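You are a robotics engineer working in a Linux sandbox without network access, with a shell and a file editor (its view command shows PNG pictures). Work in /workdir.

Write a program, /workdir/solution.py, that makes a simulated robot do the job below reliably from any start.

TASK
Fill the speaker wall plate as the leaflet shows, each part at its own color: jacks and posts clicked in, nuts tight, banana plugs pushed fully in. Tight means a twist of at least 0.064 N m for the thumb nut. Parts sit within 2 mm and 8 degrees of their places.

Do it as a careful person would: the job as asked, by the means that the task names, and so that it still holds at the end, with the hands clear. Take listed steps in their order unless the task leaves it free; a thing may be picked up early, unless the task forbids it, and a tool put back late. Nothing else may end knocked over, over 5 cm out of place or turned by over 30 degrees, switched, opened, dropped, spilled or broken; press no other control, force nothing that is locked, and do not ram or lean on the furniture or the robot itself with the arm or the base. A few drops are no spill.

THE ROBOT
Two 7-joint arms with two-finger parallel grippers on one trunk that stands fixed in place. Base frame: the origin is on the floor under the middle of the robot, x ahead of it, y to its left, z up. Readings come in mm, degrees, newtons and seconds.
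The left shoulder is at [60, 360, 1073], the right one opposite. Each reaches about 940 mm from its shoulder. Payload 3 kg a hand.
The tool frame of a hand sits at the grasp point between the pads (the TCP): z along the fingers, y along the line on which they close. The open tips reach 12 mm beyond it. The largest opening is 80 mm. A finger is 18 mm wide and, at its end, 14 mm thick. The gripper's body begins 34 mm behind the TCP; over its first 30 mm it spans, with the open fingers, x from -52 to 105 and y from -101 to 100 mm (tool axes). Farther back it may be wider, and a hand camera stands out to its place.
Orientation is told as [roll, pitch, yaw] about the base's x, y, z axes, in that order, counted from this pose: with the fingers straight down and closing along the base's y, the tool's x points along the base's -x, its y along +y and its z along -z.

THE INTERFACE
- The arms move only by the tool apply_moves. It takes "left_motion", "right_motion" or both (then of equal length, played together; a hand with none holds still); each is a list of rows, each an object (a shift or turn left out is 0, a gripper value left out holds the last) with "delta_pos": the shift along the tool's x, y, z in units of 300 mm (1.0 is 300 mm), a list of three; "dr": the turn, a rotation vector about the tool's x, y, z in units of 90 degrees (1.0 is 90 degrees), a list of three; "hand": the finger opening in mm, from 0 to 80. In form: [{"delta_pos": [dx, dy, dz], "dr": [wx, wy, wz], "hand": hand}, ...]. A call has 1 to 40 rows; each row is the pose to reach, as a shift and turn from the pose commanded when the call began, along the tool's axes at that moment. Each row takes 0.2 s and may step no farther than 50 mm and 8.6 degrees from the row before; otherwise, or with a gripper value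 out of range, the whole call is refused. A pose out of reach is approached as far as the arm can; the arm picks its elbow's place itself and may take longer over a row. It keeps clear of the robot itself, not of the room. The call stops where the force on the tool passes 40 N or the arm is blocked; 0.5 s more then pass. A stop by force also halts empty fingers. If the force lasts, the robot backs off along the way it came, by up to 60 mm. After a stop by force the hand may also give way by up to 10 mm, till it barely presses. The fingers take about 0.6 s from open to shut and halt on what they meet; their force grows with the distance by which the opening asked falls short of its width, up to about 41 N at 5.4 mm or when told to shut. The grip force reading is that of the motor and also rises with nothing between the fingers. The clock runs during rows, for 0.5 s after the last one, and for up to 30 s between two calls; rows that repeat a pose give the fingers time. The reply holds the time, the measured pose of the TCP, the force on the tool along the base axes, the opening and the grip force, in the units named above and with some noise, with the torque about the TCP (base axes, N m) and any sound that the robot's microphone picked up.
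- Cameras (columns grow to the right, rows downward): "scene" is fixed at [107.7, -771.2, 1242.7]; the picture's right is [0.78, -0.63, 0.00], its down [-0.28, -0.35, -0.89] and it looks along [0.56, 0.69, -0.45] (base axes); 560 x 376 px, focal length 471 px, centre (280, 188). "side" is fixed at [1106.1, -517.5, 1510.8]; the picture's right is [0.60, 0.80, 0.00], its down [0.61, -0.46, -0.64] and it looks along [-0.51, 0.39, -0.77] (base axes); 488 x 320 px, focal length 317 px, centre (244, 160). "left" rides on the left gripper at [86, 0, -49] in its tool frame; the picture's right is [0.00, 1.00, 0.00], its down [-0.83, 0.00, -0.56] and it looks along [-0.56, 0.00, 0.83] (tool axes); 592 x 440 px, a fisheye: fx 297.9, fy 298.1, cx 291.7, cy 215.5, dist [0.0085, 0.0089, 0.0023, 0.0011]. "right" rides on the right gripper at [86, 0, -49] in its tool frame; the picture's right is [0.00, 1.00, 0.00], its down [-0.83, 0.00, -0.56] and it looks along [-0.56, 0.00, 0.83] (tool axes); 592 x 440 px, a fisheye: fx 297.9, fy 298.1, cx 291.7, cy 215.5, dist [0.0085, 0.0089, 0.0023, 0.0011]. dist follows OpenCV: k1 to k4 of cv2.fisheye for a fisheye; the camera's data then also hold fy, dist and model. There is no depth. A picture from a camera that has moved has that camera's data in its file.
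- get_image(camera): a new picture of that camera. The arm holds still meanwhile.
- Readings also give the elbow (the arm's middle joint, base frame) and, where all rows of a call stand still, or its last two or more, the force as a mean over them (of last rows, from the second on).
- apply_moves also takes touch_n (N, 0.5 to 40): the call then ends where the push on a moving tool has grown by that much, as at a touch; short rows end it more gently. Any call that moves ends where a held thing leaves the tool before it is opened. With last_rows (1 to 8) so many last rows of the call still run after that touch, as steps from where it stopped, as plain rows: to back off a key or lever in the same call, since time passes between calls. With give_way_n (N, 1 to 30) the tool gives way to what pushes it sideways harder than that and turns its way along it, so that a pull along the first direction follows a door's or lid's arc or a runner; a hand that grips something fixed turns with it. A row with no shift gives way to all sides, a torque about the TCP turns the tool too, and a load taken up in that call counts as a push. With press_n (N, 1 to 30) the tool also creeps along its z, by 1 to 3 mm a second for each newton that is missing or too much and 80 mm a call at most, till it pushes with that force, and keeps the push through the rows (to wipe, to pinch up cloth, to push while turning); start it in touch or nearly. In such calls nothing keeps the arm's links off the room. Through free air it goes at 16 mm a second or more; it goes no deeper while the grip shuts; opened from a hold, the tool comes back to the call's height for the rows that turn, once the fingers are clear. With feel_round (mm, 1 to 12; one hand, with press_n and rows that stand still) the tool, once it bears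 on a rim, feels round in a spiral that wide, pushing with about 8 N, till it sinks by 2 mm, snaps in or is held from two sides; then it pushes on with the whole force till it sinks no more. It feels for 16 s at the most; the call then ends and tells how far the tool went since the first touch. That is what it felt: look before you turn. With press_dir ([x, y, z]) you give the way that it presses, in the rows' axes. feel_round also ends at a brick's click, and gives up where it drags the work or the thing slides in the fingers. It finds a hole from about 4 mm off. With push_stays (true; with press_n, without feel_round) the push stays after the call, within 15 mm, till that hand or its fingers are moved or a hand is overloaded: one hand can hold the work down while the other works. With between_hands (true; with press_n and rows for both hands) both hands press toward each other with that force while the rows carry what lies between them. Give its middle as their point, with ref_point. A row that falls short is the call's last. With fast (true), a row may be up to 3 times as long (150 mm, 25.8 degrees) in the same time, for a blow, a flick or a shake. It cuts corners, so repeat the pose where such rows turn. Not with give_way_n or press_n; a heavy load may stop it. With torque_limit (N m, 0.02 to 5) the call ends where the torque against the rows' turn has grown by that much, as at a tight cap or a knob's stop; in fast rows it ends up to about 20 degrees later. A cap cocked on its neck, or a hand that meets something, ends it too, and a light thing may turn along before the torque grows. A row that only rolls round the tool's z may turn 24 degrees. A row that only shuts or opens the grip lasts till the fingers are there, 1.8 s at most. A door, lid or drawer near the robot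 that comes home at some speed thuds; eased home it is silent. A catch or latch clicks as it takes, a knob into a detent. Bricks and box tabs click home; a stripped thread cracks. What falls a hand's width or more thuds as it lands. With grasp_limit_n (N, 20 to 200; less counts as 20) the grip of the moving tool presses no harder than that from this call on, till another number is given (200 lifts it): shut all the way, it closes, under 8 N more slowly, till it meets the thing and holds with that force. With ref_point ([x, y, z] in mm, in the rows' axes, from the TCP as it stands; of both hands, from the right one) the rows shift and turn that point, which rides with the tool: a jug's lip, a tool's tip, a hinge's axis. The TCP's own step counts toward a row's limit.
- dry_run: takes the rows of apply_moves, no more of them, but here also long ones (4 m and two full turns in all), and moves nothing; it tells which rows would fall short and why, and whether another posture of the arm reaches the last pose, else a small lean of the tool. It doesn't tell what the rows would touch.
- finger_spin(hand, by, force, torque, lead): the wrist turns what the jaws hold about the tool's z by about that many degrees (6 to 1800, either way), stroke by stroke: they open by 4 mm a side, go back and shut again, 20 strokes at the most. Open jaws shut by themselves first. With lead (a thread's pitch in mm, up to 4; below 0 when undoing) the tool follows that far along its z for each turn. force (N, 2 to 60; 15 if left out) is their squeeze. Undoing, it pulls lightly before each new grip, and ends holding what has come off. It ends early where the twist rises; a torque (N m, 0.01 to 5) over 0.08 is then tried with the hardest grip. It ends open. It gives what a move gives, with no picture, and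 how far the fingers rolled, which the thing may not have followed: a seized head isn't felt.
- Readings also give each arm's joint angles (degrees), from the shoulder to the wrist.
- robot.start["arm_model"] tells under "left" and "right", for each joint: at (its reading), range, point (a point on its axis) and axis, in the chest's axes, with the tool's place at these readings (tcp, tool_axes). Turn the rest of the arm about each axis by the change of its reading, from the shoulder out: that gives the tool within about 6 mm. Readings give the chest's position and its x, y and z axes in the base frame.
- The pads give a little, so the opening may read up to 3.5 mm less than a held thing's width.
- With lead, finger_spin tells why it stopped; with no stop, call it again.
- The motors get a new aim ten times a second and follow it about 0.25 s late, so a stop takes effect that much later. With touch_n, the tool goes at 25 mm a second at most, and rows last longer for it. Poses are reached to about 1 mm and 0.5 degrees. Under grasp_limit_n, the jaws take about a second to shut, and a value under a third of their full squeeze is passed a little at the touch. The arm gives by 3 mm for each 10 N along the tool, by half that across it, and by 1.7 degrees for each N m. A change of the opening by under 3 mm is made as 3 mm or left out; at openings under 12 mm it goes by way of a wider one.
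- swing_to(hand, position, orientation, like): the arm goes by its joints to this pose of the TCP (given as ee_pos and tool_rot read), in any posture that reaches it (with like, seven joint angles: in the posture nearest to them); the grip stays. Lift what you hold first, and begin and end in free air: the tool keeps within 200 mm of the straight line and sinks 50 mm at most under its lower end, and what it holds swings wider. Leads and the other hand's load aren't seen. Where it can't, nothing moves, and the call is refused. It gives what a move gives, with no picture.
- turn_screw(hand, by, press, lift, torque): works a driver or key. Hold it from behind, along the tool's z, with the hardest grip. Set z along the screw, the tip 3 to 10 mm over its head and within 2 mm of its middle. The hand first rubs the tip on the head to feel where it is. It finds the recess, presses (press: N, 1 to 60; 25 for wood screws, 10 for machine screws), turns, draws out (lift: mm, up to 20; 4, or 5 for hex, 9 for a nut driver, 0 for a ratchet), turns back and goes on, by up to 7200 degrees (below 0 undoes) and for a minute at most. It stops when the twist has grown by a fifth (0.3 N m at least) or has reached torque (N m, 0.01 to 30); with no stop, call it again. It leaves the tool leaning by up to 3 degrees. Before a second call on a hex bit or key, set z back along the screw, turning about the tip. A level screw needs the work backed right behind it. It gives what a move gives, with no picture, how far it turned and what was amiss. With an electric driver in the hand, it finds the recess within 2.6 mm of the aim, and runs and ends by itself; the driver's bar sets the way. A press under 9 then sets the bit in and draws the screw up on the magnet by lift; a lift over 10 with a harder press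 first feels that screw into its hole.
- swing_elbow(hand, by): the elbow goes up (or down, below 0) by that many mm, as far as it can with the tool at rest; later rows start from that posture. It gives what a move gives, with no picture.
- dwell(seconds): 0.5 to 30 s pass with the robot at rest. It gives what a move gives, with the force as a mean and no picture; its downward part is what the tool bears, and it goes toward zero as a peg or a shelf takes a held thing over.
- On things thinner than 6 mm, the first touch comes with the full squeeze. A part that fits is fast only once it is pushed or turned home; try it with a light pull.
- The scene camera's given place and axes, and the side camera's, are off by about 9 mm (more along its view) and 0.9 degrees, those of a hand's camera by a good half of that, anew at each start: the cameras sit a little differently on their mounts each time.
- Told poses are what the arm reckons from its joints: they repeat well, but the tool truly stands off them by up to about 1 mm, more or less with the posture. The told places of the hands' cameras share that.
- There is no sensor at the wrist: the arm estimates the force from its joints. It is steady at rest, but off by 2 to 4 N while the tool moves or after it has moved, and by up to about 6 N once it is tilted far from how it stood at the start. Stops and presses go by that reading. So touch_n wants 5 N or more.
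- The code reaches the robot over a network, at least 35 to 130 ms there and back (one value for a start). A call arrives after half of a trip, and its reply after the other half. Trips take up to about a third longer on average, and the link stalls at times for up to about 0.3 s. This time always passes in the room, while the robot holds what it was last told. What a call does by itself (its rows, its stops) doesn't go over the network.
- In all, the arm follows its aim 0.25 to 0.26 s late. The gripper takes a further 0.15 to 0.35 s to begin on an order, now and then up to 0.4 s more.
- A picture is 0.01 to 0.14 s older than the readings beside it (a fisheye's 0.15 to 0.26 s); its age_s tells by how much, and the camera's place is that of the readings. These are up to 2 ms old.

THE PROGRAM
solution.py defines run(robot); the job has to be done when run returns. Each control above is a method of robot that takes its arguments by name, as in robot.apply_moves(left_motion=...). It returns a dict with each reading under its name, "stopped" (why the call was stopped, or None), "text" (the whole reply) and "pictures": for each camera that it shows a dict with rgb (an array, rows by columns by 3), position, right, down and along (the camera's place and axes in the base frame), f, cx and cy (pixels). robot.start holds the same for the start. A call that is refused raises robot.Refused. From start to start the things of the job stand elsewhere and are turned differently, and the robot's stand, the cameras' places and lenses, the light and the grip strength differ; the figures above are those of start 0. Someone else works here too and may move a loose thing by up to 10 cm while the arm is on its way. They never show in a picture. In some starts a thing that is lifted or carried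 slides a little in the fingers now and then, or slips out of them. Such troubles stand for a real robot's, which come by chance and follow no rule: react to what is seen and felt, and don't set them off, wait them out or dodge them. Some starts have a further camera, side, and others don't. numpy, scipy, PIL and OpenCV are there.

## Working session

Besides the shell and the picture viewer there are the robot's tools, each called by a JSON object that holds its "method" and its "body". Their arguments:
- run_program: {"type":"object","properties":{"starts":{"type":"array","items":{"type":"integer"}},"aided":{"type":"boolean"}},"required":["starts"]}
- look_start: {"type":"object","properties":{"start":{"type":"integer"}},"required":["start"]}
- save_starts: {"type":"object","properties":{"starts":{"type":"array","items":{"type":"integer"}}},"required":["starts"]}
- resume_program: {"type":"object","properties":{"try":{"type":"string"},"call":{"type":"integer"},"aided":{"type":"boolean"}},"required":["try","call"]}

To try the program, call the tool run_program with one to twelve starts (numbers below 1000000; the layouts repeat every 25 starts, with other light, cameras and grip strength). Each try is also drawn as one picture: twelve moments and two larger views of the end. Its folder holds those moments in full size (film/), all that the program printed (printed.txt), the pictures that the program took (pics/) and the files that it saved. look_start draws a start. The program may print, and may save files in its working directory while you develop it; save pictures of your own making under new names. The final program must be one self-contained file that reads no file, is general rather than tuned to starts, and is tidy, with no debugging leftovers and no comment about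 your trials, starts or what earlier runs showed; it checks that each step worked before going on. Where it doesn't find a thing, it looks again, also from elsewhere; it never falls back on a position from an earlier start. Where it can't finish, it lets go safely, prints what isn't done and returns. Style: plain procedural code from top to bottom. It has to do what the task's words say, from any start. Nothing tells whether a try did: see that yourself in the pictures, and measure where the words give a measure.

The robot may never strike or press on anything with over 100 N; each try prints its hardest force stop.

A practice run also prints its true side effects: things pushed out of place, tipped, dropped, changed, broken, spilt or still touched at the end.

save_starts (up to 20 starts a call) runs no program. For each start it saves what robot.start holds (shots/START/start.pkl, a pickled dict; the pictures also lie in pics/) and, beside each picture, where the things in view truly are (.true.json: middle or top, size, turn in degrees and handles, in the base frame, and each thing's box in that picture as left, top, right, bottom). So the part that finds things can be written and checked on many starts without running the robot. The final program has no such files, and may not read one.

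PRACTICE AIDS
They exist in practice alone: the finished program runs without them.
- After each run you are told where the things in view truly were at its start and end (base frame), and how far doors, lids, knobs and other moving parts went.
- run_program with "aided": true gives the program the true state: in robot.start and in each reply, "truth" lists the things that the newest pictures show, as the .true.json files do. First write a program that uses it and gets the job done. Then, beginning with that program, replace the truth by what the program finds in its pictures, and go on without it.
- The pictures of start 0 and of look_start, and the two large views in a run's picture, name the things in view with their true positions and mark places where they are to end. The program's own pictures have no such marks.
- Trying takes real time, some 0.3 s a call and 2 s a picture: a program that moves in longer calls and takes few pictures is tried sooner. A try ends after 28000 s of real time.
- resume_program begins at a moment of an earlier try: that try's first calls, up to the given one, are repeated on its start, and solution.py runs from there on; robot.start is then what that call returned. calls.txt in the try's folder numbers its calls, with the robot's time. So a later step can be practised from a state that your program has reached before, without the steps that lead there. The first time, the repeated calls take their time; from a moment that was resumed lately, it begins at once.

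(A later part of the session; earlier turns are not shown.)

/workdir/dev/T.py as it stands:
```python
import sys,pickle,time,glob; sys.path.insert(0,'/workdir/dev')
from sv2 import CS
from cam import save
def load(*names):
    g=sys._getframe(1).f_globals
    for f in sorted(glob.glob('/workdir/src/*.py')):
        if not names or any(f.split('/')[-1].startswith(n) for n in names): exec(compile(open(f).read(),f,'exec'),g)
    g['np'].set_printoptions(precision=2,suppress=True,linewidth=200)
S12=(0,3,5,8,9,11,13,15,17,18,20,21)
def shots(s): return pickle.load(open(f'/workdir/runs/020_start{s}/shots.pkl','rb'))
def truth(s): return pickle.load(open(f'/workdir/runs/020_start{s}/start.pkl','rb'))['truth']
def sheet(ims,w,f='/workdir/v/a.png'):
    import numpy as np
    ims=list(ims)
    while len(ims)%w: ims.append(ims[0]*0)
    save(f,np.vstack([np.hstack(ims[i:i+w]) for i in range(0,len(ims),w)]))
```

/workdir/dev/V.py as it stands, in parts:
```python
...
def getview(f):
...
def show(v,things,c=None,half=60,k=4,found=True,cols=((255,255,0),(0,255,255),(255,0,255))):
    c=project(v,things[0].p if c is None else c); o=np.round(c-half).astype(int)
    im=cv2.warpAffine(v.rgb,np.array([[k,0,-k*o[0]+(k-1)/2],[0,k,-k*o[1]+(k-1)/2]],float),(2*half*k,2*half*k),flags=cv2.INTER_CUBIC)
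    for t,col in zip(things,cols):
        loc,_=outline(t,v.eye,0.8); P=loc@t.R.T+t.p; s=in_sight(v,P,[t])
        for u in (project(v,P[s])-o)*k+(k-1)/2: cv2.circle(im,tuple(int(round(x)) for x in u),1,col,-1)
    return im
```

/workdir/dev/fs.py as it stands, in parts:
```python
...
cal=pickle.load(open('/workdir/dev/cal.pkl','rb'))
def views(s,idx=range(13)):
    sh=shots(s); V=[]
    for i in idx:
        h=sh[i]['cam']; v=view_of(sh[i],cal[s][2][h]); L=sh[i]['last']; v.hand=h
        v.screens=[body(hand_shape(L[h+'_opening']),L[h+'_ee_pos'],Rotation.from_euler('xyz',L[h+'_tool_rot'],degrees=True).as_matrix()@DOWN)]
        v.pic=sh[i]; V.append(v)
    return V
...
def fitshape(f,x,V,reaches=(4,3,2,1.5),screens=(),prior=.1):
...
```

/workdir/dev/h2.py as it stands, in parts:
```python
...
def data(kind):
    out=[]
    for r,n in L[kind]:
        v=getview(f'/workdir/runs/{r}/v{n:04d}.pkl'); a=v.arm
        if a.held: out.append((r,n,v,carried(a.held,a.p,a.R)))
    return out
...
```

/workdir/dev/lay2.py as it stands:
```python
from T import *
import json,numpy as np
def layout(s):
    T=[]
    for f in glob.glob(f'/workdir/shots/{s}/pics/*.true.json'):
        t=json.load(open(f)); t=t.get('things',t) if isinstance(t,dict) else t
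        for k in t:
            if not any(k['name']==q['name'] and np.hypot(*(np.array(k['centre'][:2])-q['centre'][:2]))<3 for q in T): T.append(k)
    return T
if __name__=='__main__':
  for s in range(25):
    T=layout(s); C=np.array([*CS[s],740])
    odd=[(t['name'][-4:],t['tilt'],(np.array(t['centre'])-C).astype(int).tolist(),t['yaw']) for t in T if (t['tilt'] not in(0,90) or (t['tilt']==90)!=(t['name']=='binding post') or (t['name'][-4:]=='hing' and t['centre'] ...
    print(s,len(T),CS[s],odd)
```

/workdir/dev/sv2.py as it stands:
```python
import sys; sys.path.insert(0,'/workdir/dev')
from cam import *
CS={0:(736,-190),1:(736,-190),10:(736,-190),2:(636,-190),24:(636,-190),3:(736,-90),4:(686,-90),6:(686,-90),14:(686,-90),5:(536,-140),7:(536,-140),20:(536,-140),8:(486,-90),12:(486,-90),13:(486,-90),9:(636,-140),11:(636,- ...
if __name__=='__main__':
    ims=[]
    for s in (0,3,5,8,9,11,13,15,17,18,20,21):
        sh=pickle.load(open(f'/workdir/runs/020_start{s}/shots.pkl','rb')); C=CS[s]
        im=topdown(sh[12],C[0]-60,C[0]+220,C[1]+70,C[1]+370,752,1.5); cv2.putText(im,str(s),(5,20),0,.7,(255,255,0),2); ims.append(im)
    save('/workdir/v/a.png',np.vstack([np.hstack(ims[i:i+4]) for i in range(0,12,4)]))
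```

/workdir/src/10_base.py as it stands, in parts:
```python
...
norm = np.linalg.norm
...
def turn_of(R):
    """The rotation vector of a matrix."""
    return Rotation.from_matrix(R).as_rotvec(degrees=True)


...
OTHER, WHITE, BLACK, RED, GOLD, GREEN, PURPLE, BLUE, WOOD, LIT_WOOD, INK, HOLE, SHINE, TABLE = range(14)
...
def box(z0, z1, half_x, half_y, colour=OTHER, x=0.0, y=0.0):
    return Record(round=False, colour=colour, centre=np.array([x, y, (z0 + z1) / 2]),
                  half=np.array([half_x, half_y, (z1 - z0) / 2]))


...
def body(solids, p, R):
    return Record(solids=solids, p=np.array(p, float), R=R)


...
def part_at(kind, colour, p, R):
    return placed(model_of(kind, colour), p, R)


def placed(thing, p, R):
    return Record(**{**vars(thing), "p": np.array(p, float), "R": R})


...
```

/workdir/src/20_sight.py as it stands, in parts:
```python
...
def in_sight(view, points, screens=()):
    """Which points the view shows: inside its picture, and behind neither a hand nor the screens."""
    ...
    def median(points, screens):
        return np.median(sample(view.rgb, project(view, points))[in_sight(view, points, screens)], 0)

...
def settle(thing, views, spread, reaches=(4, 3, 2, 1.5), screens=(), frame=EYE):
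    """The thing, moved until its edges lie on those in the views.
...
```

View /workdir/v/a.png

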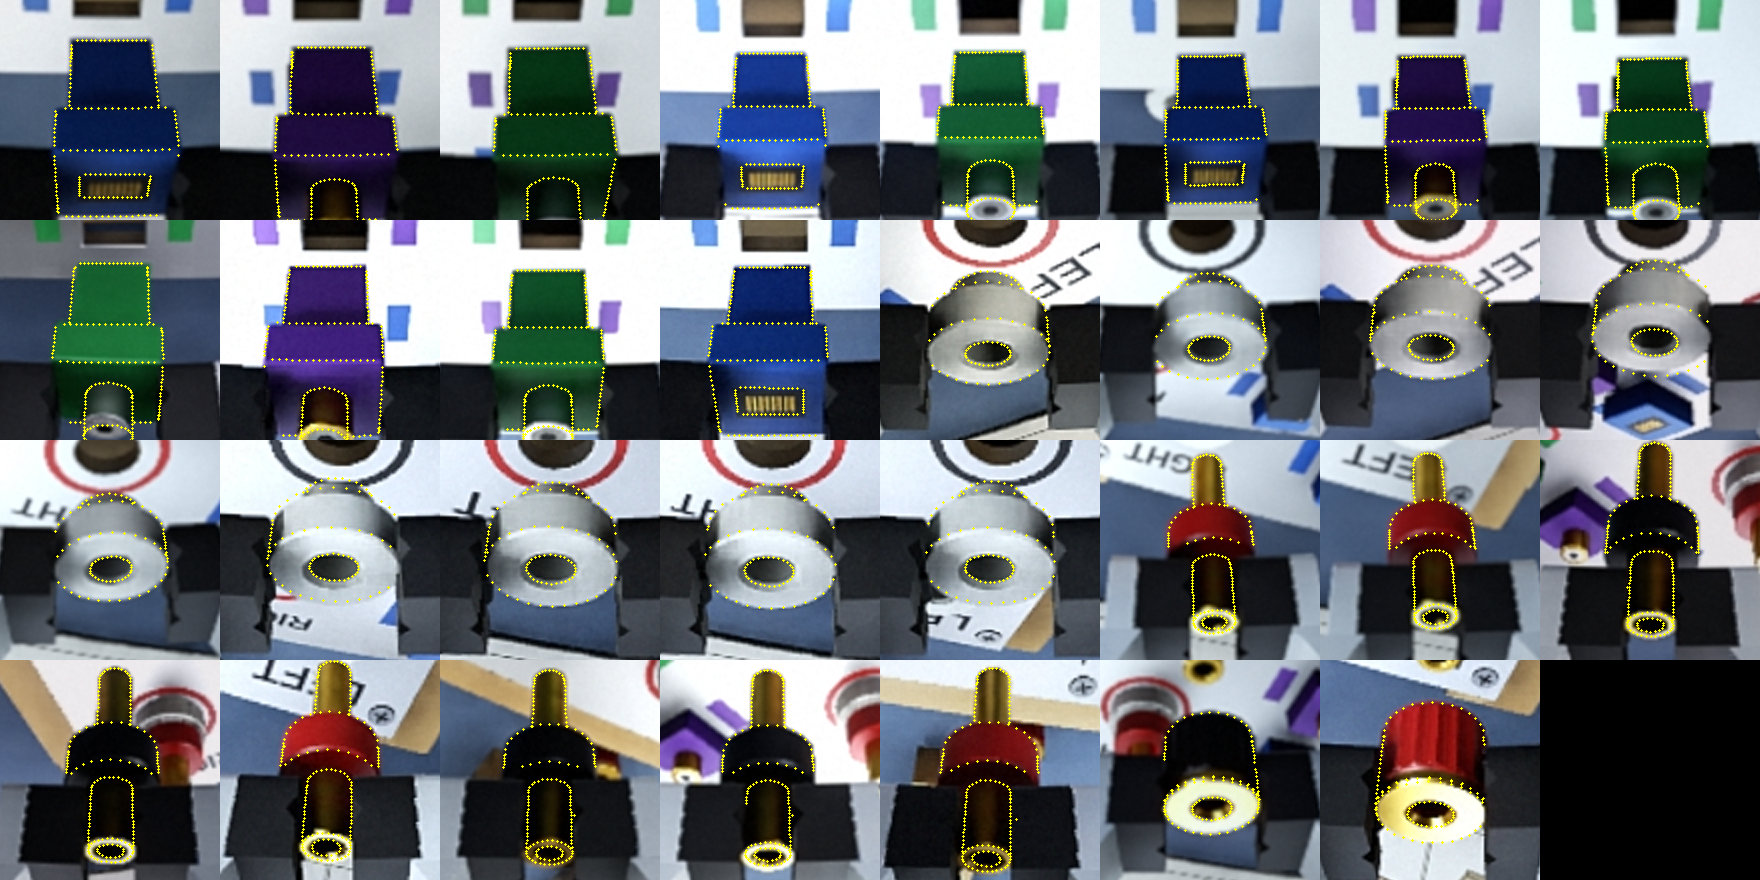

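```bash
cd /workdir/dev; dev=..; ./lg 034_start5 360 392 190; cat > h4.py <<'E'
from h2 import *
for kind in sys.argv[1:]:
  for r,n,v,pr in data(kind):
    a=v.arm; pr=part_at(pr.kind,pr.colour,pr.p,pr.R); o=[]
    for d in (-5,-2.5,0,2.5,5):
        s=settle(placed(pr,pr.p+a.R@[.6*d,0,.8*d],pr.R),[v],(2,.5,2,.2,2,.2),(5,3,2,1.5),frame=a.R)
        q=(s.p-pr.p)@a.R; o.append('%.2f(%.1f %.1f %.0f)'%(s.match,q[0],q[2],turn_of(a.R.T@s.R@pr.R.T@a.R)[1]))
    t=[t for t in v.d['truth'] if kind in t['name'] and norm(t['centre']-s.p)<20]
    print(r[4:],n,kind,*o,t and (t[0]['centre']-pr.p-pr.R[:,2]*{'bushing':.8,'post':.5,'nut':8.3}[kind]+[0,0,.65])@a.R)
E
python3 h4.py bushing post nut jack
```

```text
360 t789/1768 mv l 2 [559.8 -87.6 817.3] e [-0.5 -0.1 -0. ] 0.2 F [1.0, 0.3, 0.7] o 0.0 
361 t790/1769 mv l 2 [559.9 -87.5 817.4] e [-0.4 -0. 0.6] 0.1 F [1.0, 0.2, 0.6] o 0.0 
362 t793/1773 mv l 10 [560.6 -87.8 805. ] e [ 0.5 -0.3 2.9] 0.4 F [0.1, -0.3, -0.2] o 0.0 {T5} ["stop10 's line, as far along as the tool got"]
362 t793/1773 top of bushing -0.8
363 t794/1775 mv l 3 [560.5 -87.7 825. ] e [-0.1 0.1 0. ] 0.4 F [-0.1, -1.4, -3.0] o 0.0 
363 t794/1775 STEP goals 14 held [None, None]
364 t794/1780 option left white bushing top fit [379. 109. 760.] lean 0 twist -7 open 33/21 cost 0.3 room 260
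365 t800/1783 mv l 13 [378.9 109.6 895.2] e [-0. 0.7 -0.2] 0.1 F [-0.2, -2.0, -0.3] o 33.0 
367 t802/1786 mv l 3 [379.2 108.5 825.3] e [ 0.3 -0.4 -0.1] 0.1 F [-1.0, 0.0, 1.0] o 33.0 
368 t802/1789 again white bushing [-158. 249. 6.3] tilt 0 head -0 share 0.89 match 0.62 | true off [ 0.5 -0.5 -1. ] tilt 0 yaw 12.0
369 t802/1790 option left white bushing top fit [378. 110. 761.] lean 0 twist -7 open 33/21 cost 0.3 room 261
370 t805/1792 mv l 2 [378.7 110. 790.5] e [ 0.3 0.5 -0.4] 0.5 F [2.3, -0.5, -0.3] o 33.0 
371 t808/1794 mv l 8 [378.5 109.3 760.4] e [ 0.1 -0.2 -0.5] 0.3 F [-1.4, 0.3, 1.6] o 33.0 {T8} 
372 t809/1796 mv l 1 [378.6 109.4 760.5] e [ 0.2 -0.1 -0.4] 0.3 F [-1.5, 0.3, 1.7] o 20.9 {G20} 
373 t811/1799 mv l 1 [378.6 109.4 760.5] e [ 0.2 -0.1 -0.4] 0.3 F [-1.4, 0.4, 1.6] o 20.7 {G200} 
374 t813/1802 mv l 4 [378.6 109.2 805.4] e [ 0.2 -0.3 -0.5] 0.2 F [-1.4, 0.9, -2.6] o 20.7 
374 t813/1802 STEP goals 14 held [('bushing', 'fit'), None]
376 t817/1811 mv l 15 [512.3 -87.6 821.9] e [-0.2 0.2 -1. ] 0.3 F [1.4, -2.3, -0.4] o 20.4 
377 t817/1814 held bushing match 0.27 shift [0.75 0.46 0.71] turn [-0.03 -3.49 -0. ] tilt 3 | true off [ 1.2 -2.5 -2.7] tilt 1 yaw 19.0
377 t817/1814 marks 0.96 [0.16 0.2 0.05] [ 0.01 -0.01 0.05]
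378 t818/1816 mv l 2 [513.1 -89.2 809.7] e [-0.4 -0.2 0.1] 0.1 F [0.4, -0.5, -1.4] o 20.4 
379 t820/1818 mv l 2 [513.9 -88.8 809.6] e [0.4 0.2 0.5] 0.1 F [0.3, -1.8, -1.4] o 20.4 
380 t821/1820 mv l 2 [514.1 -88.6 808.7] e [0.6 0.4 0.1] 0.1 F [0.7, -0.8, 0.7] o 20.4 
381 t822/1822 mv l 2 [513.6 -88.9 808.6] e [0.1 0.1 0.5] 0.2 F [1.5, -0.2, 1.9] o 20.4 
382 t823/1824 mv l 11 [512.8 -88.8 808.2] e [-0.8 0.1 15.1] 0.1 F [-0.1, -0.4, -0.3] o 20.4 {T6} ["stop3 's line, as far along as the tool got"]
382 t823/1824 lowered 8.8 [-0.76 0.19 0. ]
383 t836/1849 mv l 3 [512.4 -87.2 801.2] e [-0.4 1.6 -7. ] 0.7 F [-0.8, -0.9, 0.3] o 20.4 {'press_n': 6, 'feel_round': 3} ['the left tool went since the first touch: [-0.8, 1.9, -6.9]', 'sto
384 t837/1851 mv l 6 [512.4 -87.1 801.2] e [0. 0.1 7.8] 0.7 F [0.3, -0.5, 0.3] o 20.4 {T6} ["stop4 's line, as far along as the tool got"]
384 t837/1851 felt 1.8 [-1.11 1.76 0. ]
385 t838/1853 mv l 1 [512.4 -87.2 801.2] e [ 0. -0.1 0. ] 0.7 F [0.3, -0.1, 0.3] o 28.4 {G200} 
386 t840/1855 mv l 3 [512.1 -86.7 829.4] e [-0.3 0.4 0.2] 0.7 F [1.2, -1.0, -2.5] o 28.4 
386 t840/1855 STEP goals 14 held [None, None]
388 t841/1857 mv l 3 [513. -87.2 832.3] e [0.7 0.4 0. ] 0.6 F [1.7, -0.9, -1.5] o 0.0 
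389 t841/1859 marks 0.91 [-0.26 -0.07 -0.04] [ 0.01 -0. 0.04]
390 t843/1860 mv l 2 [512.2 -87.7 817.5] e [0.2 0. 0.3] 0.3 F [1.3, -0.9, -0.8] o 0.0 
391 t846/1864 mv l 10 [512.4 -87.9 805.3] e [ 0.3 -0.2 2.9] 0.1 F [-0.3, 0.9, 1.1] o 0.0 {T5} ["stop10 's line, as far along as the tool got"]
391 t846/1864 top of bushing -0.4
392 t847/1865 mv l 3 [511.9 -88. 824.9] e [-0.5 -0.1 -0.4] 0.1 F [0.7, 0.2, -1.3] o 0.0 
392 t847/1865 STEP goals 13 held [None, None]
start8 196 bushing 0.10(-2.3 -3.8 1) 0.37(-1.1 -0.7 -2) 0.36(-0.4 -1.1 -2) 0.19(2.1 3.4 -3) 0.17(4.1 3.1 0) [-0.79 -0.3   0.04]
start5 325 bushing 0.17(-2.4 -6.3 0) 0.36(-0.2 -1.4 -5) 0.33(-0.3 -1.1 -4) 0.10(2.2 1.5 -0) 0.22(2.1 4.4 -2) [-0.38  0.03 -0.71]
start5 350 bushing 0.22(-2.4 -6.0 2) 0.35(-0.4 0.1 0) 0.34(-1.0 0.7 -2) 0.34(1.0 -0.4 -2) 0.14(2.6 4.5 -3) [-0.49  0.14  0.36]
start5 377 bushing 0.23(-2.1 -4.5 2) 0.14(-3.3 -2.4 -0) 0.27(-0.3 1.7 -3) 0.31(-0.1 2.1 -2) 0.08(3.1 3.9 -1) [-1.71 -0.7   2.64]
start5 407 bushing 0.22(-3.6 -5.1 -0) 0.55(-1.2 0.1 -2) 0.56(-1.2 0.1 -2) 0.12(1.5 -0.5 -1) 0.14(2.8 3.6 -2) [-0.73 -0.72  0.05]
start18 230 bushing 0.16(-3.8 -3.0 0) 0.12(-2.1 -0.3 -0) 0.39(0.5 0.4 1) 0.39(0.4 0.5 1) 0.20(3.0 4.1 -2) [-1.85  0.95  0.23]
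start18 259 bushing 0.16(-3.0 -4.7 1) 0.39(-1.4 0.9 -2) 0.42(-0.7 0.4 -2) 0.44(1.2 -0.8 -1) 0.15(2.5 5.1 0) [-1.35  0.49  0.42]
start18 289 bushing 0.11(-3.7 -4.7 -1) 0.45(-0.5 -0.3 -2) 0.46(0.1 -0.7 -1) 0.15(1.5 2.2 -0) 0.17(2.5 3.7 -1) [-1.58  0.01 -0.5 ]
start18 315 bushing 0.13(-4.4 -3.6 -1) 0.35(-1.1 1.0 -0) 0.38(0.0 0.2 0) 0.13(2.5 0.3 -0) 0.21(2.9 4.6 1) [-0.73  0.52  0.1 ]
start5 435 post 0.19(-0.5 -2.5 1) 0.48(-0.3 0.5 1) 0.48(-1.0 1.2 1) 0.49(-1.2 1.4 1) 0.20(2.2 6.5 -1) [0.25 0.28 0.64]
start5 454 post 0.23(0.2 -3.7 1) 0.32(1.0 -1.1 4) 0.54(-0.1 1.8 0) 0.54(-0.1 1.9 0) 0.17(1.4 5.9 -0) [-0.38 -0.17  2.11]
start5 502 post 0.23(0.9 -3.2 1) 0.42(2.2 -2.5 3) 0.57(0.6 0.9 -1) 0.56(0.2 1.3 -1) 0.24(1.4 4.7 -0) [-0.7  -0.37  1.68]
start5 596 post 0.30(-0.4 -2.6 2) 0.38(1.3 -3.2 3) 0.55(-0.8 0.7 -1) 0.55(-0.9 0.7 -1) 0.19(2.9 6.3 -0) [-1.05 -0.54  0.8 ]
start18 343 post 0.18(-0.7 -3.4 1) 0.27(0.2 -2.0 1) 0.54(-0.3 1.9 0) 0.55(-0.4 2.0 0) 0.24(0.9 5.9 -1) [-1.52  0.49  1.71]
start18 368 post 0.16(-0.5 -4.3 0) 0.44(-0.8 -0.2 -0) 0.49(-1.4 0.4 0) 0.19(-0.4 3.1 -1) 0.19(2.6 5.0 -1) [-0.11  0.24 -0.27]
start18 447 post 0.43(-0.0 -2.9 3) 0.62(-1.8 0.4 -1) 0.62(-1.8 0.5 -1) 0.22(0.8 2.9 -0) 0.18(1.9 5.6 -1) [-0.22  0.28 -1.13]
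start18 522 post 0.22(0.3 -3.9 1) 0.49(-0.6 -0.2 -0) 0.49(-0.6 -0.1 -0) 0.20(-0.2 3.3 -0) 0.20(2.3 5.2 -2) [-0.56  0.61 -0.03]
start5 617 nut 0.14(-3.6 -4.3 -0) 0.59(-0.2 -0.3 -1) 0.58(-0.2 -0.3 -1) 0.63(-0.2 -0.3 -1) 0.10(2.0 7.4 -0) [-0.48 -0.21 -0.18]
start18 545 nut 0.17(-3.6 -4.9 -1) 0.45(-0.0 -0.3 -0) 0.46(-0.0 -0.2 -0) 0.41(-0.0 -0.7 -4) 0.10(2.4 6.7 -1) [-1.45  1.01  0.32]
start8 66 jack 0.28(0.0 -6.3 2) 0.37(0.3 -2.6 3) 0.75(1.0 0.4 -0) 0.74(1.0 0.4 0) 0.27(1.1 2.9 -1) []
start8 109 jack 0.19(0.5 -5.2 1) 0.59(0.5 -0.9 -0) 0.59(0.5 -0.8 -1) 0.31(0.6 0.7 0) 0.19(2.2 5.6 -1) []
start8 166 jack 0.20(-2.7 -5.8 0) 0.48(-0.4 -0.2 0) 0.59(-0.5 0.1 -1) 0.55(-0.6 0.2 -1) 0.14(3.1 5.0 -1) []
start22 92 jack 0.20(-3.5 -5.0 -2) 0.74(0.2 -0.2 -1) 0.74(0.2 -0.2 -1) 0.33(0.1 3.4 0) 0.17(3.9 3.8 -2) []
start22 149 jack 0.29(-2.4 -4.8 2) 0.43(-0.3 0.2 1) 0.64(-1.0 1.4 -1) 0.63(-1.0 1.4 -1) 0.15(2.7 5.1 -2) []
start5 99 jack 0.24(-2.9 -5.3 -1) 0.73(0.0 -0.2 -0) 0.73(0.0 -0.2 -0) 0.33(0.4 3.1 -0) 0.18(3.6 4.2 -1) []
start5 153 jack 0.18(-2.7 -5.4 1) 0.61(-0.0 -0.6 -0) 0.62(-0.1 -0.5 -1) 0.62(-0.1 -0.5 -1) 0.18(3.3 3.8 -2) []
start5 232 jack 0.16(-2.7 -6.0 1) 0.64(-0.0 -0.9 -1) 0.63(-0.1 -0.9 -1) 0.20(1.0 2.1 -1) 0.19(2.0 4.9 -1) []
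start5 295 jack 0.18(-4.9 -3.7 -1) 0.23(-3.9 -2.7 1) 0.43(-0.2 1.9 3) 0.44(-0.2 1.9 3) 0.19(0.6 5.0 -0) []
start18 93 jack 0.24(-4.1 -4.0 0) 0.38(-0.5 -2.4 1) 0.76(-0.2 0.3 0) 0.76(-0.2 0.3 0) 0.23(3.3 4.4 -1) []
start18 146 jack 0.29(-2.1 -5.4 2) 0.32(-1.0 -1.4 2) 0.64(-0.3 0.6 -0) 0.64(-0.3 0.6 -0) 0.19(3.8 4.3 -1) []
start18 202 jack 0.22(-5.2 -3.6 -3) 0.31(-1.5 -3.0 4) 0.74(-0.2 0.2 -0) 0.28(1.1 3.1 -1) 0.14(2.8 4.5 -2) []
```

```bash
cd /workdir/dev; ./lg 034_start18 455 512 200 | grep -v "survey"; cat > h5.py <<'E'
from V import *
ims=[]
for n in (460,469,487):
    v=getview(f'/workdir/runs/034_start18/v{n:04d}.pkl')
    P=[p for p in v.loose if p.kind=='post']
    print([t for t in v.d['truth'] if 'post' in t['name'] and t['tilt']>10 or 'rack' in t['name'] or 'hold' in t['name']])
    ims.append(show(v,[P[0],v.kit],half=100,k=3))
sheet(ims,3)
E
python3 h5.py
```

```text
455 t985/2036 mv l 21 [ 380.9 490.4 1000.8] e [0.9 0.4 0.2] 0.2 F [-0.6, -1.1, 0.1] o 16.3 
456 t985/2037 option right red post anyhow move [505. -10. 755.] lean 0 twist -31 open 57/45 cost 39.7 room 120
457 t989/2040 mv r 15 [503.4 -9.4 890.3] e [-1.1 0.5 0.2] 0.3 F [0.9, 1.9, 0.1] o 56.6 
459 t991/2043 mv r 3 [505. -10. 819.7] e [ 0.5 -0.1 -0.4] 0.2 F [1.0, 1.8, -0.3] o 56.6 
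460 t991/2045 again red post [ 16.1 181.5 8.4] tilt 90 head -82 share 0.81 match 0.68 | true off [ 0.7 0.8 -0. ] tilt 90 yaw -83.0
461 t991/2046 option right red post anyhow move [505. -9. 755.] lean 0 twist -30 open 57/45 cost 39.4 room 119
462 t994/2047 mv r 2 [505.4 -8.9 785.8] e [0.2 0.3 0.7] 0.2 F [1.8, 0.3, -0.3] o 56.6 
463 t996/2049 mv r 8 [505.2 -8.9 772. ] e [-0. 0.3 16.9] 0.1 F [0.4, 0.5, 1.2] o 56.6 {T8} ["stop6 's line, as far along as the tool got"]
464 t997/2050 mv r 2 [505.4 -8.9 785.2] e [ 0.1 0.1 -0.2] 0.1 F [1.7, 1.8, -1.7] o 56.6 
464 t997/2050 SETBACK the right hand met something 17 mm before its aim
464 t997/2050 STEP goals 9 held [None, None]
465 t997/2053 option right red post anyhow move [505. -9. 755.] lean 0 twist -30 open 57/45 cost 40.8 room 119
466 t1000/2054 mv r 4 [505.3 -9.7 890.2] e [ 0.1 -0.5 0.1] 0.2 F [2.7, 1.9, -0.9] o 56.6 
468 t1002/2058 mv r 3 [505.5 -9.6 820.1] e [ 0.3 -0.4 0. ] 0.2 F [3.2, 0.7, -0.5] o 56.6 
469 t1002/2060 again red post [ 16.3 181.6 8.4] tilt 90 head -82 share 0.81 match 0.62 | true off [0.5 0.8 0. ] tilt 90 yaw -83.0
470 t1002/2061 option right red post anyhow move [505. -9. 755.] lean 0 twist -30 open 57/45 cost 41.7 room 119
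471 t1005/2063 mv r 2 [506. -9. 785.6] e [0.5 0.1 0.5] 0.3 F [0.7, 1.9, -1.0] o 56.6 
472 t1007/2064 mv r 8 [505.4 -9.2 772.1] e [-0.1 -0.1 17. ] 0.2 F [2.0, 1.9, 1.5] o 56.6 {T8} ["stop5 's line, as far along as the tool got"]
473 t1008/2066 mv r 2 [505.5 -9.3 784.9] e [-0.2 -0.2 -0.5] 0.5 F [0.6, 1.1, -0.4] o 56.6 
473 t1008/2066 SETBACK the right hand met something 17 mm before its aim
473 t1008/2066 STEP goals 9 held [None, None]
474 t1008/2069 option right red post anyhow move [501. -10. 755.] lean 0 twist -41 open 58/46 cost 41.7 room 124
475 t1012/2070 mv r 4 [501.1 -9.5 890.4] e [-0.1 0.4 0.3] 0.4 F [1.5, 0.7, -1.4] o 56.6 
477 t1014/2073 mv r 3 [500.9 -10.3 819.8] e [-0.3 -0.4 -0.3] 0.3 F [0.0, 1.9, -1.3] o 56.6 
478 t1014/2075 again red post [ 16.1 181.4 8.4] tilt 90 head -82 share 0.77 match 0.55 | true off [ 0.7 0.9 -0. ] tilt 90 yaw -83.0
479 t1014/2077 option right red post anyhow move [505. -9. 755.] lean 0 twist -30 open 57/45 cost 40.4 room 119
480 t1017/2078 mv r 3 [505.3 -8.9 785.5] e [0.1 0.3 0.4] 0.3 F [2.3, 2.3, 0.0] o 56.6 
481 t1019/2080 mv r 8 [505.1 -9.3 772. ] e [-0.1 -0.1 16.9] 0.2 F [0.3, 1.5, 1.1] o 56.8 {T8} ["stop6 's line, as far along as the tool got"]
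482 t1020/2081 mv r 2 [505.5 -8.5 784.6] e [ 0.2 0.6 -0.7] 0.2 F [2.0, 1.0, -2.0] o 56.6 
482 t1020/2081 SETBACK the right hand met something 17 mm before its aim
482 t1020/2081 STEP goals 9 held [None, None]
483 t1020/2083 option right red post anyhow move [505. -9. 755.] lean 0 twist -30 open 57/45 cost 40.8 room 119
484 t1023/2084 mv r 4 [505.1 -9.1 890.6] e [-0.1 0.1 0.5] 0.1 F [0.6, 2.7, -1.7] o 56.6 
486 t1025/2087 mv r 3 [505.6 -9. 820.2] e [0.4 0.2 0.1] 0.2 F [1.5, 1.8, -0.3] o 56.6 
487 t1025/2090 again red post [ 16.5 181.5 8.5] tilt 90 head -84 share 0.82 match 0.51 | true off [ 0.3 0.8 -0.1] tilt 90 yaw -83.0
488 t1025/2091 option right red post anyhow move [506. -9. 755.] lean 0 twist -32 open 57/45 cost 44.4 room 119
489 t1028/2092 mv r 2 [505.7 -9.5 785.7] e [ 0. -0.2 0.6] 0.1 F [1.3, 1.5, -2.5] o 56.6 
490 t1031/2094 mv r 8 [505.9 -9.6 754.6] e [ 0.2 -0.3 -0.5] 0.1 F [1.3, 1.9, 0.6] o 56.6 {T8} 
491 t1033/2097 mv r 1 [505.9 -9.6 754.8] e [ 0.2 -0.3 -0.3] 0.1 F [1.3, 1.7, 0.7] o 44.6 {G20} 
492 t1035/2099 mv r 4 [505.9 -9.7 799.5] e [ 0.2 -0.4 -0.6] 0.1 F [1.5, 0.9, -1.9] o 44.6 
492 t1035/2099 STEP goals 9 held [None, ('post', 'move')]
494 t1039/2106 mv r 16 [349. -87. 779.6] e [ 0.3 -0.4 -0.2] 0.2 F [0.7, 1.8, -0.2] o 44.6 
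495 t1043/2111 mv r 13 [348.9 -86.9 754.7] e [ 0. -0.1 7. ] 0.1 F [2.5, 1.9, -0.1] o 44.6 {T6} ["stop12 's line, as far along as the tool got"]
496 t1045/2113 mv r 1 [348.9 -86.8 754.7] e [0. 0.1 0. ] 0.1 F [2.7, 2.1, -0.7] o 52.6 {G200} 
497 t1046/2114 mv r 4 [348.7 -86.7 799.4] e [-0.2 0.2 -0.3] 0.1 F [1.4, 2.3, -1.3] o 52.6 
497 t1046/2114 STEP goals 9 held [None, None]
498 t1052/2118 mv r 17 [ 380.2 -489.4 1001.5] e [0.2 0.6 0.9] 0.1 F [1.9, 0.5, -0.3] o 52.6 
499 t1052/2119 option left red post foot hand over [345. -90. 755.] lean 0 twist 18 open 29/17 cost 11.2 room 237
500 t1056/2122 mv l 17 [345.2 -90. 888.7] e [ 0.3 0.3 -1.4] 0.3 F [0.7, 0.7, 1.5] o 29.3 
502 t1058/2125 mv l 3 [344.6 -90. 820. ] e [-0.3 0.3 -0.1] 0.3 F [0.0, -0.1, 2.4] o 29.3 
503 t1058/2127 again red post [-140.6 101.2 8.3] tilt 90 head -37 share 0.78 match 0.67 | true off [0.5 1.1 0.1] tilt 90 yaw -40.0
504 t1058/2129 option left red post foot hand over [343. -90. 756.] lean 8 twist 19 open 29/17 cost 11.1 room 237
505 t1061/2130 mv l 3 [343.8 -90.3 786. ] e [ 0.3 0. -0.2] 0.3 F [0.9, -0.1, 1.6] o 29.3 
506 t1064/2132 mv l 8 [344. -90.1 756.3] e [0.5 0.2 0.1] 0.2 F [0.5, -0.4, 1.6] o 29.3 {T8} 
507 t1066/2134 mv l 1 [343.8 -90. 756.2] e [ 0.3 0.3 -0. ] 0.2 F [0.5, -0.5, 1.6] o 16.9 {G20} 
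508 t1067/2135 mv l 1 [343.8 -90. 756.2] e [ 0.3 0.3 -0. ] 0.2 F [0.5, -0.4, 1.6] o 16.7 {G200} 
509 t1069/2138 mv l 4 [343.5 -90. 800.8] e [ 0. 0.3 -0.4] 0.2 F [-0.8, -0.3, 1.1] o 16.7 
509 t1069/2138 STEP goals 9 held [('post', 'hand over'), None]
510 t1074/2145 mv l 21 [399.8 -0.4 860.6] e [-0.2 -0.4 0.4] 0.3 F [-0.9, -0.6, 2.7] o 16.7 
511 t1078/2150 mv r 13 [399.2 -57.9 915. ] e [-0.6 0.1 -0.6] 0.3 F [0.6, 1.5, -0.3] o 22.6 
512 t1078/2152 held post match 0.44 shift [-0.39 -1.06 0.09] turn [-0. 0.28 0.01] tilt 42 | true off [1. 1. 0.2] tilt 42 yaw -90.0
[{'name': 'binding post', 'centre': [501.0, -9.0, 749.0], 'size': [17.0, 17.0, 45.0], 'yaw': 97.0, 'tilt': 90, 'foot_top_z': [740.0, 757.0]}]
[{'name': 'binding post', 'centre': [501.0, -9.0, 749.0], 'size': [17.0, 17.0, 45.0], 'yaw': 97.0, 'tilt': 90, 'foot_top_z': [740.0, 757.0]}]
[{'name': 'binding post', 'centre': [501.0, -9.0, 749.0], 'size': [17.0, 17.0, 45.0], 'yaw': 97.0, 'tilt': 90, 'foot_top_z': [740.0, 757.0]}]
```

View /workdir/v/a.png

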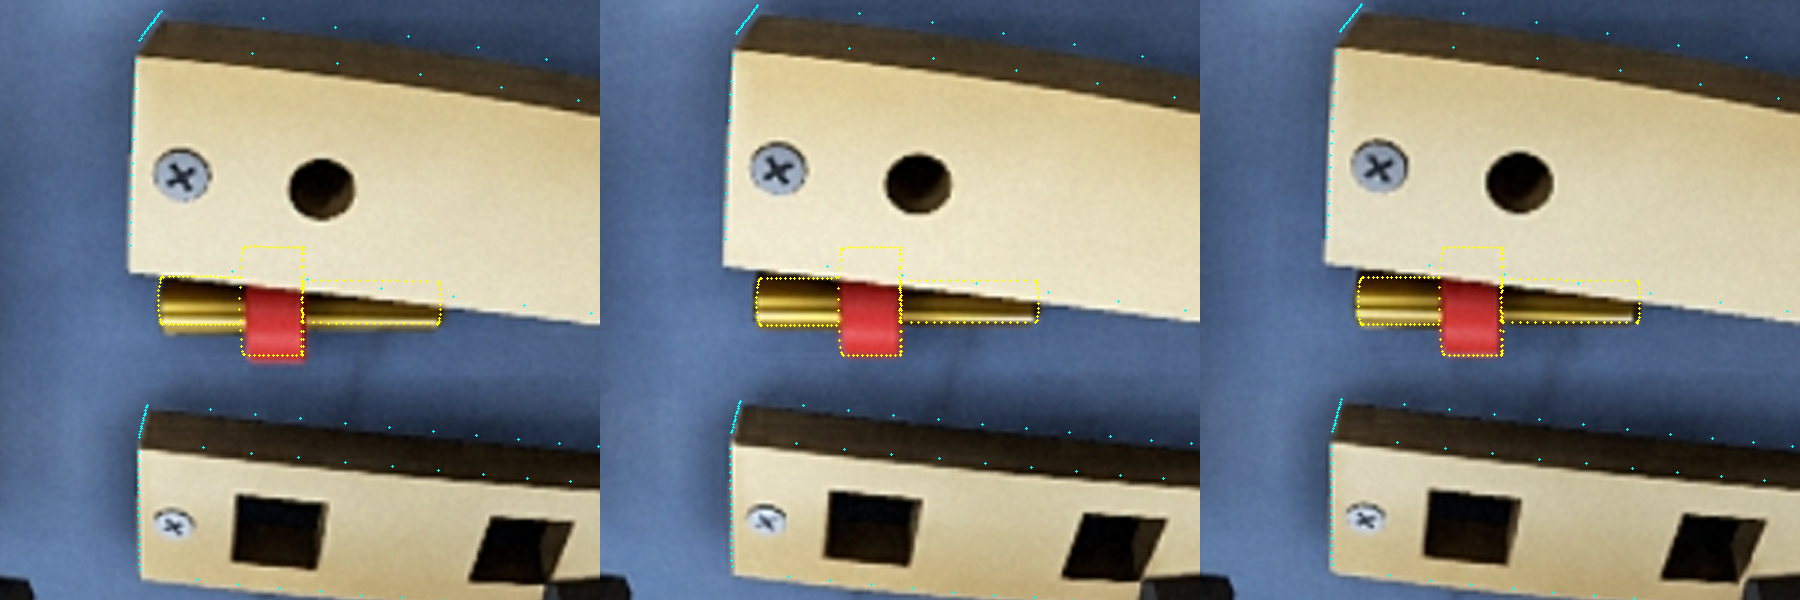

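```bash
cd /workdir/dev; sed -n 30,60p fs.py; grep -h "survey\|again" ../runs/034_start{5,18,22}/log.txt ../runs/033_start8/log.txt | grep "tilt [0-3] " | grep "post\|plug\|bush" | cut -d' ' -f3- | sed 's/  */ /g; s/head.*//' | sort -k3,3 -s | awk '!s[$0]++' | head -70 | paste - - 
```

```text
            ob.append((np.array(J).T*w[:,None],((project(v,loc@th.R.T+th.p)-u)*n).sum(1)*w))
        J=np.vstack([o[0] for o in ob]); e=np.concatenate([o[1] for o in ob])
        x=x+least_squares(lambda d:np.r_[J@d+e,prior*(x+d-x0)],0*x,loss='cauchy',f_scale=reach/4).x
    return x
def crop(v,th,size=240,screens=()):
    P,_=outline(th,v.eye,1.); P=P@th.R.T+th.p; uv=project(v,P); c=(uv.min(0)+uv.max(0))/2; s=min(6,size/(np.ptp(uv,axis=0).max()+14))
    im=cv2.warpAffine((255*(v.rgb/255.)**.75).astype(np.uint8),np.array([[s,0,size/2-s*c[0]],[0,s,size/2-s*c[1]]]),(size,size),flags=cv2.INTER_CUBIC)
    for q in uv[in_sight(v,P,[th,*screens])]:
        q=np.round((q-c)*s+size/2).astype(int); im[q[1]:q[1]+2,q[0]:q[0]+2]=(0,255,255)
    return im[::-1,::-1].copy()
def tinted(s):
    V=views(s); kit=body(FIXTURES+MARKS+OPENINGS+RACK_HOLES+RACK_TOPS,*cal[s][:2])
    for h,idx in(('right',(0,1,2,3)),('left',(6,7,8,9))):
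        light=np.median([balance(V[i],kit) for i in idx],0)
        for v in V:
            if v.hand==h: tint(v,light)
    return V,kit
survey white bushing [-157.3 248.6 6.1] tilt 0 	survey white bushing [100.1 -8.7 5.9] tilt 0 
survey white bushing [-116.3 177.9 6.1] tilt 0 	survey white bushing [106.1 325.7 6.1] tilt 0 
survey white bushing [-157.3 248.2 5.8] tilt 0 	survey white bushing [-116.2 177.9 6.1] tilt 0 
survey white bushing [100.2 -8.8 6. ] tilt 0 	survey white bushing [106.4 325.6 6.1] tilt 0 
survey white bushing [-116.5 177.8 6. ] tilt 0 	survey white bushing [-157.5 248.4 5.8] tilt 0 
survey white bushing [105.8 325.8 6. ] tilt 0 	survey white bushing [100. -9.6 6. ] tilt 0 
again white bushing [99.1 -9.2 6.2] tilt 0 	again white bushing [105.5 326.3 6.3] tilt 0 
again white bushing [-158. 249. 6.3] tilt 0 	again white bushing [-117.7 177. 6.2] tilt 0 
survey white bushing [147.5 328.5 6. ] tilt 0 	survey white bushing [122.2 117.2 6.1] tilt 0 
survey white bushing [126.6 266.5 5.9] tilt 0 	survey white bushing [-110.8 -124.4 6. ] tilt 0 
again white bushing [-112.3 -125. 6.4] tilt 0 	again white bushing [122.1 117.1 6.4] tilt 0 
again white bushing [126.6 267.1 6.4] tilt 0 	again white bushing [148.3 328.7 6.4] tilt 0 
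survey white bushing [-122.9 194.9 5.7] tilt 0 	survey white bushing [-119.3 122.2 6. ] tilt 0 
survey white bushing [-178.9 229.8 6. ] tilt 0 	survey white bushing [128.9 231.3 6.2] tilt 0 
survey white bushing [-123. 194.3 5.9] tilt 0 	survey white bushing [-118.3 122.1 5.9] tilt 0 
survey white bushing [-177.6 229.5 5.8] tilt 0 	survey white bushing [128.9 231.2 6.2] tilt 0 
survey white bushing [-123.4 195.2 6. ] tilt 0 	survey white bushing [-118.7 122.8 5.9] tilt 0 
survey white bushing [-179.3 231.1 6.1] tilt 0 	survey white bushing [128.3 231.5 6.1] tilt 0 
survey white bushing [-123.6 194.7 6.1] tilt 0 	survey white bushing [-118.4 122.4 6. ] tilt 0 
survey white bushing [-178.4 230. 6. ] tilt 0 	survey white bushing [129. 231.2 6.1] tilt 0 
survey white bushing [-123. 194.4 6.1] tilt 0 	survey white bushing [-119.2 122.8 5.9] tilt 0 
survey white bushing [-178.3 229.7 5.8] tilt 0 	survey white bushing [129.2 231.2 6. ] tilt 0 
survey white bushing [-119.3 122.7 6. ] tilt 0 	survey white bushing [128.3 231.7 6.1] tilt 0 
survey white bushing [-123. 194.2 6. ] tilt 0 	survey white bushing [-179.5 231.3 6.1] tilt 0 
survey white bushing [-157.6 -6. 6. ] tilt 0 	survey white bushing [-198.2 51.6 5.7] tilt 0 
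survey white bushing [132. 133.2 6.2] tilt 0 	survey white bushing [195.4 277. 6.2] tilt 0 
again white bushing [132.6 133.1 6.3] tilt 0 	survey red plug [ 24.3 -318.8 19.8] tilt 0 
survey red plug [ 24.4 -226.8 20. ] tilt 1 	survey black plug [ 24.5 -272.8 20.2] tilt 0 
survey black plug [ 24.4 -181.3 20.1] tilt 1 	survey red plug [ 24.4 -319.5 20.2] tilt 0 
survey red plug [ 24.1 -226.9 20.3] tilt 0 	survey black plug [ 24.4 -180.8 20. ] tilt 1 
survey black plug [ 24.4 -273.1 20.5] tilt 0 	survey red plug [ 24.3 -319.1 20.2] tilt 1 
survey red plug [ 24.2 -227. 20.1] tilt 0 	survey black plug [ 24.4 -181.3 20.2] tilt 1 
survey black plug [ 24.4 -273.2 20.5] tilt 1 	survey red plug [ 25. -318.9 19.8] tilt 1 
survey red plug [ 25.1 -227. 19.7] tilt 1 	survey black plug [ 25. -272.7 19.6] tilt 0 
survey black plug [ 24.5 -180.8 20.2] tilt 1 	survey red plug [ 21.9 -319. 20.1] tilt 1 
```

```bash
cd /workdir/dev; cat > r1.py <<'E'
from fs import *
base={'bushing':(9,16,95,-86,250),'post':(19.3,16,95,-11,250),'jack':(11,18,75,64,230),'plug':(19.3,16,95,24,-250)}
for k,x0 in base.items():
    out=[]
    for s in (0,5,8,13,17,18):
        V=views(s); kp,kR=cal[s][:2]
        f=lambda x:body([box(0,x[0],x[1],x[2],WOOD,x[3],x[4])],kp,kR)
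        V=[v for v in V if in_sight(v,(kp+kR@[x0[3],x0[4],0])[None])[0]]
        x=fitshape(f,x0,V,(6,4,3,2,1.5)); out.append(x)
        print(k,s,len(V),x)
    print(k,'median',np.median(out,0))
E
python3 r1.py; python3 - <<'E'
import sys; sys.path.insert(0,'/workdir/dev')
from lay2 import layout
from collections import Counter
print(Counter((t['name'],t['tilt'],t['foot_top_z'][0] if 'foot_top_z' in t else t['centre'][2]) for s in range(25) for t in layout(s)))
E
```

```text
bushing 0 8 [  7.5   16.82  95.04 -85.98 250.58]
bushing 5 5 [  9.2   16.57  95.63 -86.08 250.28]
bushing 8 5 [  9.44  15.79  95.63 -85.01 250.2 ]
bushing 13 5 [  9.58  15.35  95.81 -85.06 250.02]
bushing 17 5 [ 10.06  16.62  95.71 -86.54 249.51]
bushing 18 5 [  8.42  16.46  95.91 -85.54 250.05]
bushing median [  9.32  16.51  95.67 -85.76 250.13]
post 0 10 [ 19.38  15.42  94.86  -9.67 249.69]
post 5 7 [ 19.05  16.87  94.2  -11.48 248.96]
post 8 7 [ 19.4   15.81  94.32  -9.86 248.99]
post 13 7 [ 18.93  15.35  95.78  -9.7  250.8 ]
post 17 7 [ 18.93  15.63  95.63 -10.07 250.37]
post 18 6 [ 20.6   16.5   95.52 -11.11 249.95]
post median [ 19.21  15.72  95.19  -9.97 249.82]
jack 0 9 [ 11.65  17.8   74.81  64.72 229.64]
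jack 5 9 [ 10.22  19.3   74.07  63.9  228.76]
jack 8 8 [ 11.44  18.31  75.71  64.69 230.25]
jack 13 8 [ 10.54  19.13  73.97  63.59 228.7 ]
jack 17 8 [ 11.03  18.56  74.17  63.65 229.04]
jack 18 8 [ 11.96  18.58  75.73  63.75 230.06]
jack median [ 11.24  18.57  74.49  63.82 229.34]
plug 0 8 [  21.06   15.22   93.83   24.2  -250.75]
plug 5 7 [  22.55   16.51   94.75   23.52 -250.44]
plug 8 7 [  20.44   16.29   94.07   23.97 -250.74]
plug 13 7 [  20.34   16.75   94.14   23.58 -250.57]
plug 17 7 [  22.45   15.47   94.89   23.77 -250.43]
plug 18 7 [  20.64   15.6    94.14   24.62 -250.92]
plug median [  20.85   15.95   94.14   23.87 -250.66]
Counter({('banana plug', 0, 741.0): 100, ('thumb nut', 0, 740.0): 100, ('insulating bushing', 0, 740.0): 98, ('binding post', 90, 740.0): 70, ('binding post', 0, 740.0): 30, ('insulating bushing', 15, 738.0): 1, ('insulating bushing', 14, 739.0): 1})
```

```bash
cd /workdir/dev; python3 - <<'E'
from T import *
from lay2 import layout
from collections import Counter
import numpy as np
c=Counter()
for s in range(25):
    for t in layout(s):
        if t['tilt']==0 and t['name'] in('binding post','banana plug'): c[t['name'],t['centre'][0]-CS[s][0],t['centre'][1]-CS[s][1],t['centre'][2]]+=1
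        if t['tilt'] in (14,15): print(s,t,CS[s])
print(sorted(c.items()))
E
```

```text
9 {'name': 'insulating bushing', 'centre': [575.0, 22.0, 749.0], 'size': [21.0, 21.0, 14.0], 'yaw': 99.0, 'tilt': 15, 'foot_top_z': [738.0, 759.0], 'box': [230, 160, 238, 167]} (636, -140)
19 {'name': 'insulating bushing', 'centre': [575.0, 3.0, 749.0], 'size': [21.0, 21.0, 14.0], 'yaw': 84.0, 'tilt': 14, 'foot_top_z': [739.0, 758.0], 'box': [275, 146, 282, 152]} (686, -190)
[(('banana plug', 24.0, -319.0, 767.0), 25), (('banana plug', 24.0, -273.0, 767.0), 25), (('banana plug', 24.0, -227.0, 767.0), 25), (('banana plug', 24.0, -181.0, 767.0), 25), (('binding post', -11.0, 181.0, 762.0), 2), (('binding post', -11.0, 227.0, 762.0), 13), (('binding post', -11.0, 273.0, 762.0), 10), (('binding post', -11.0, 319.0, 762.0), 5)]
```

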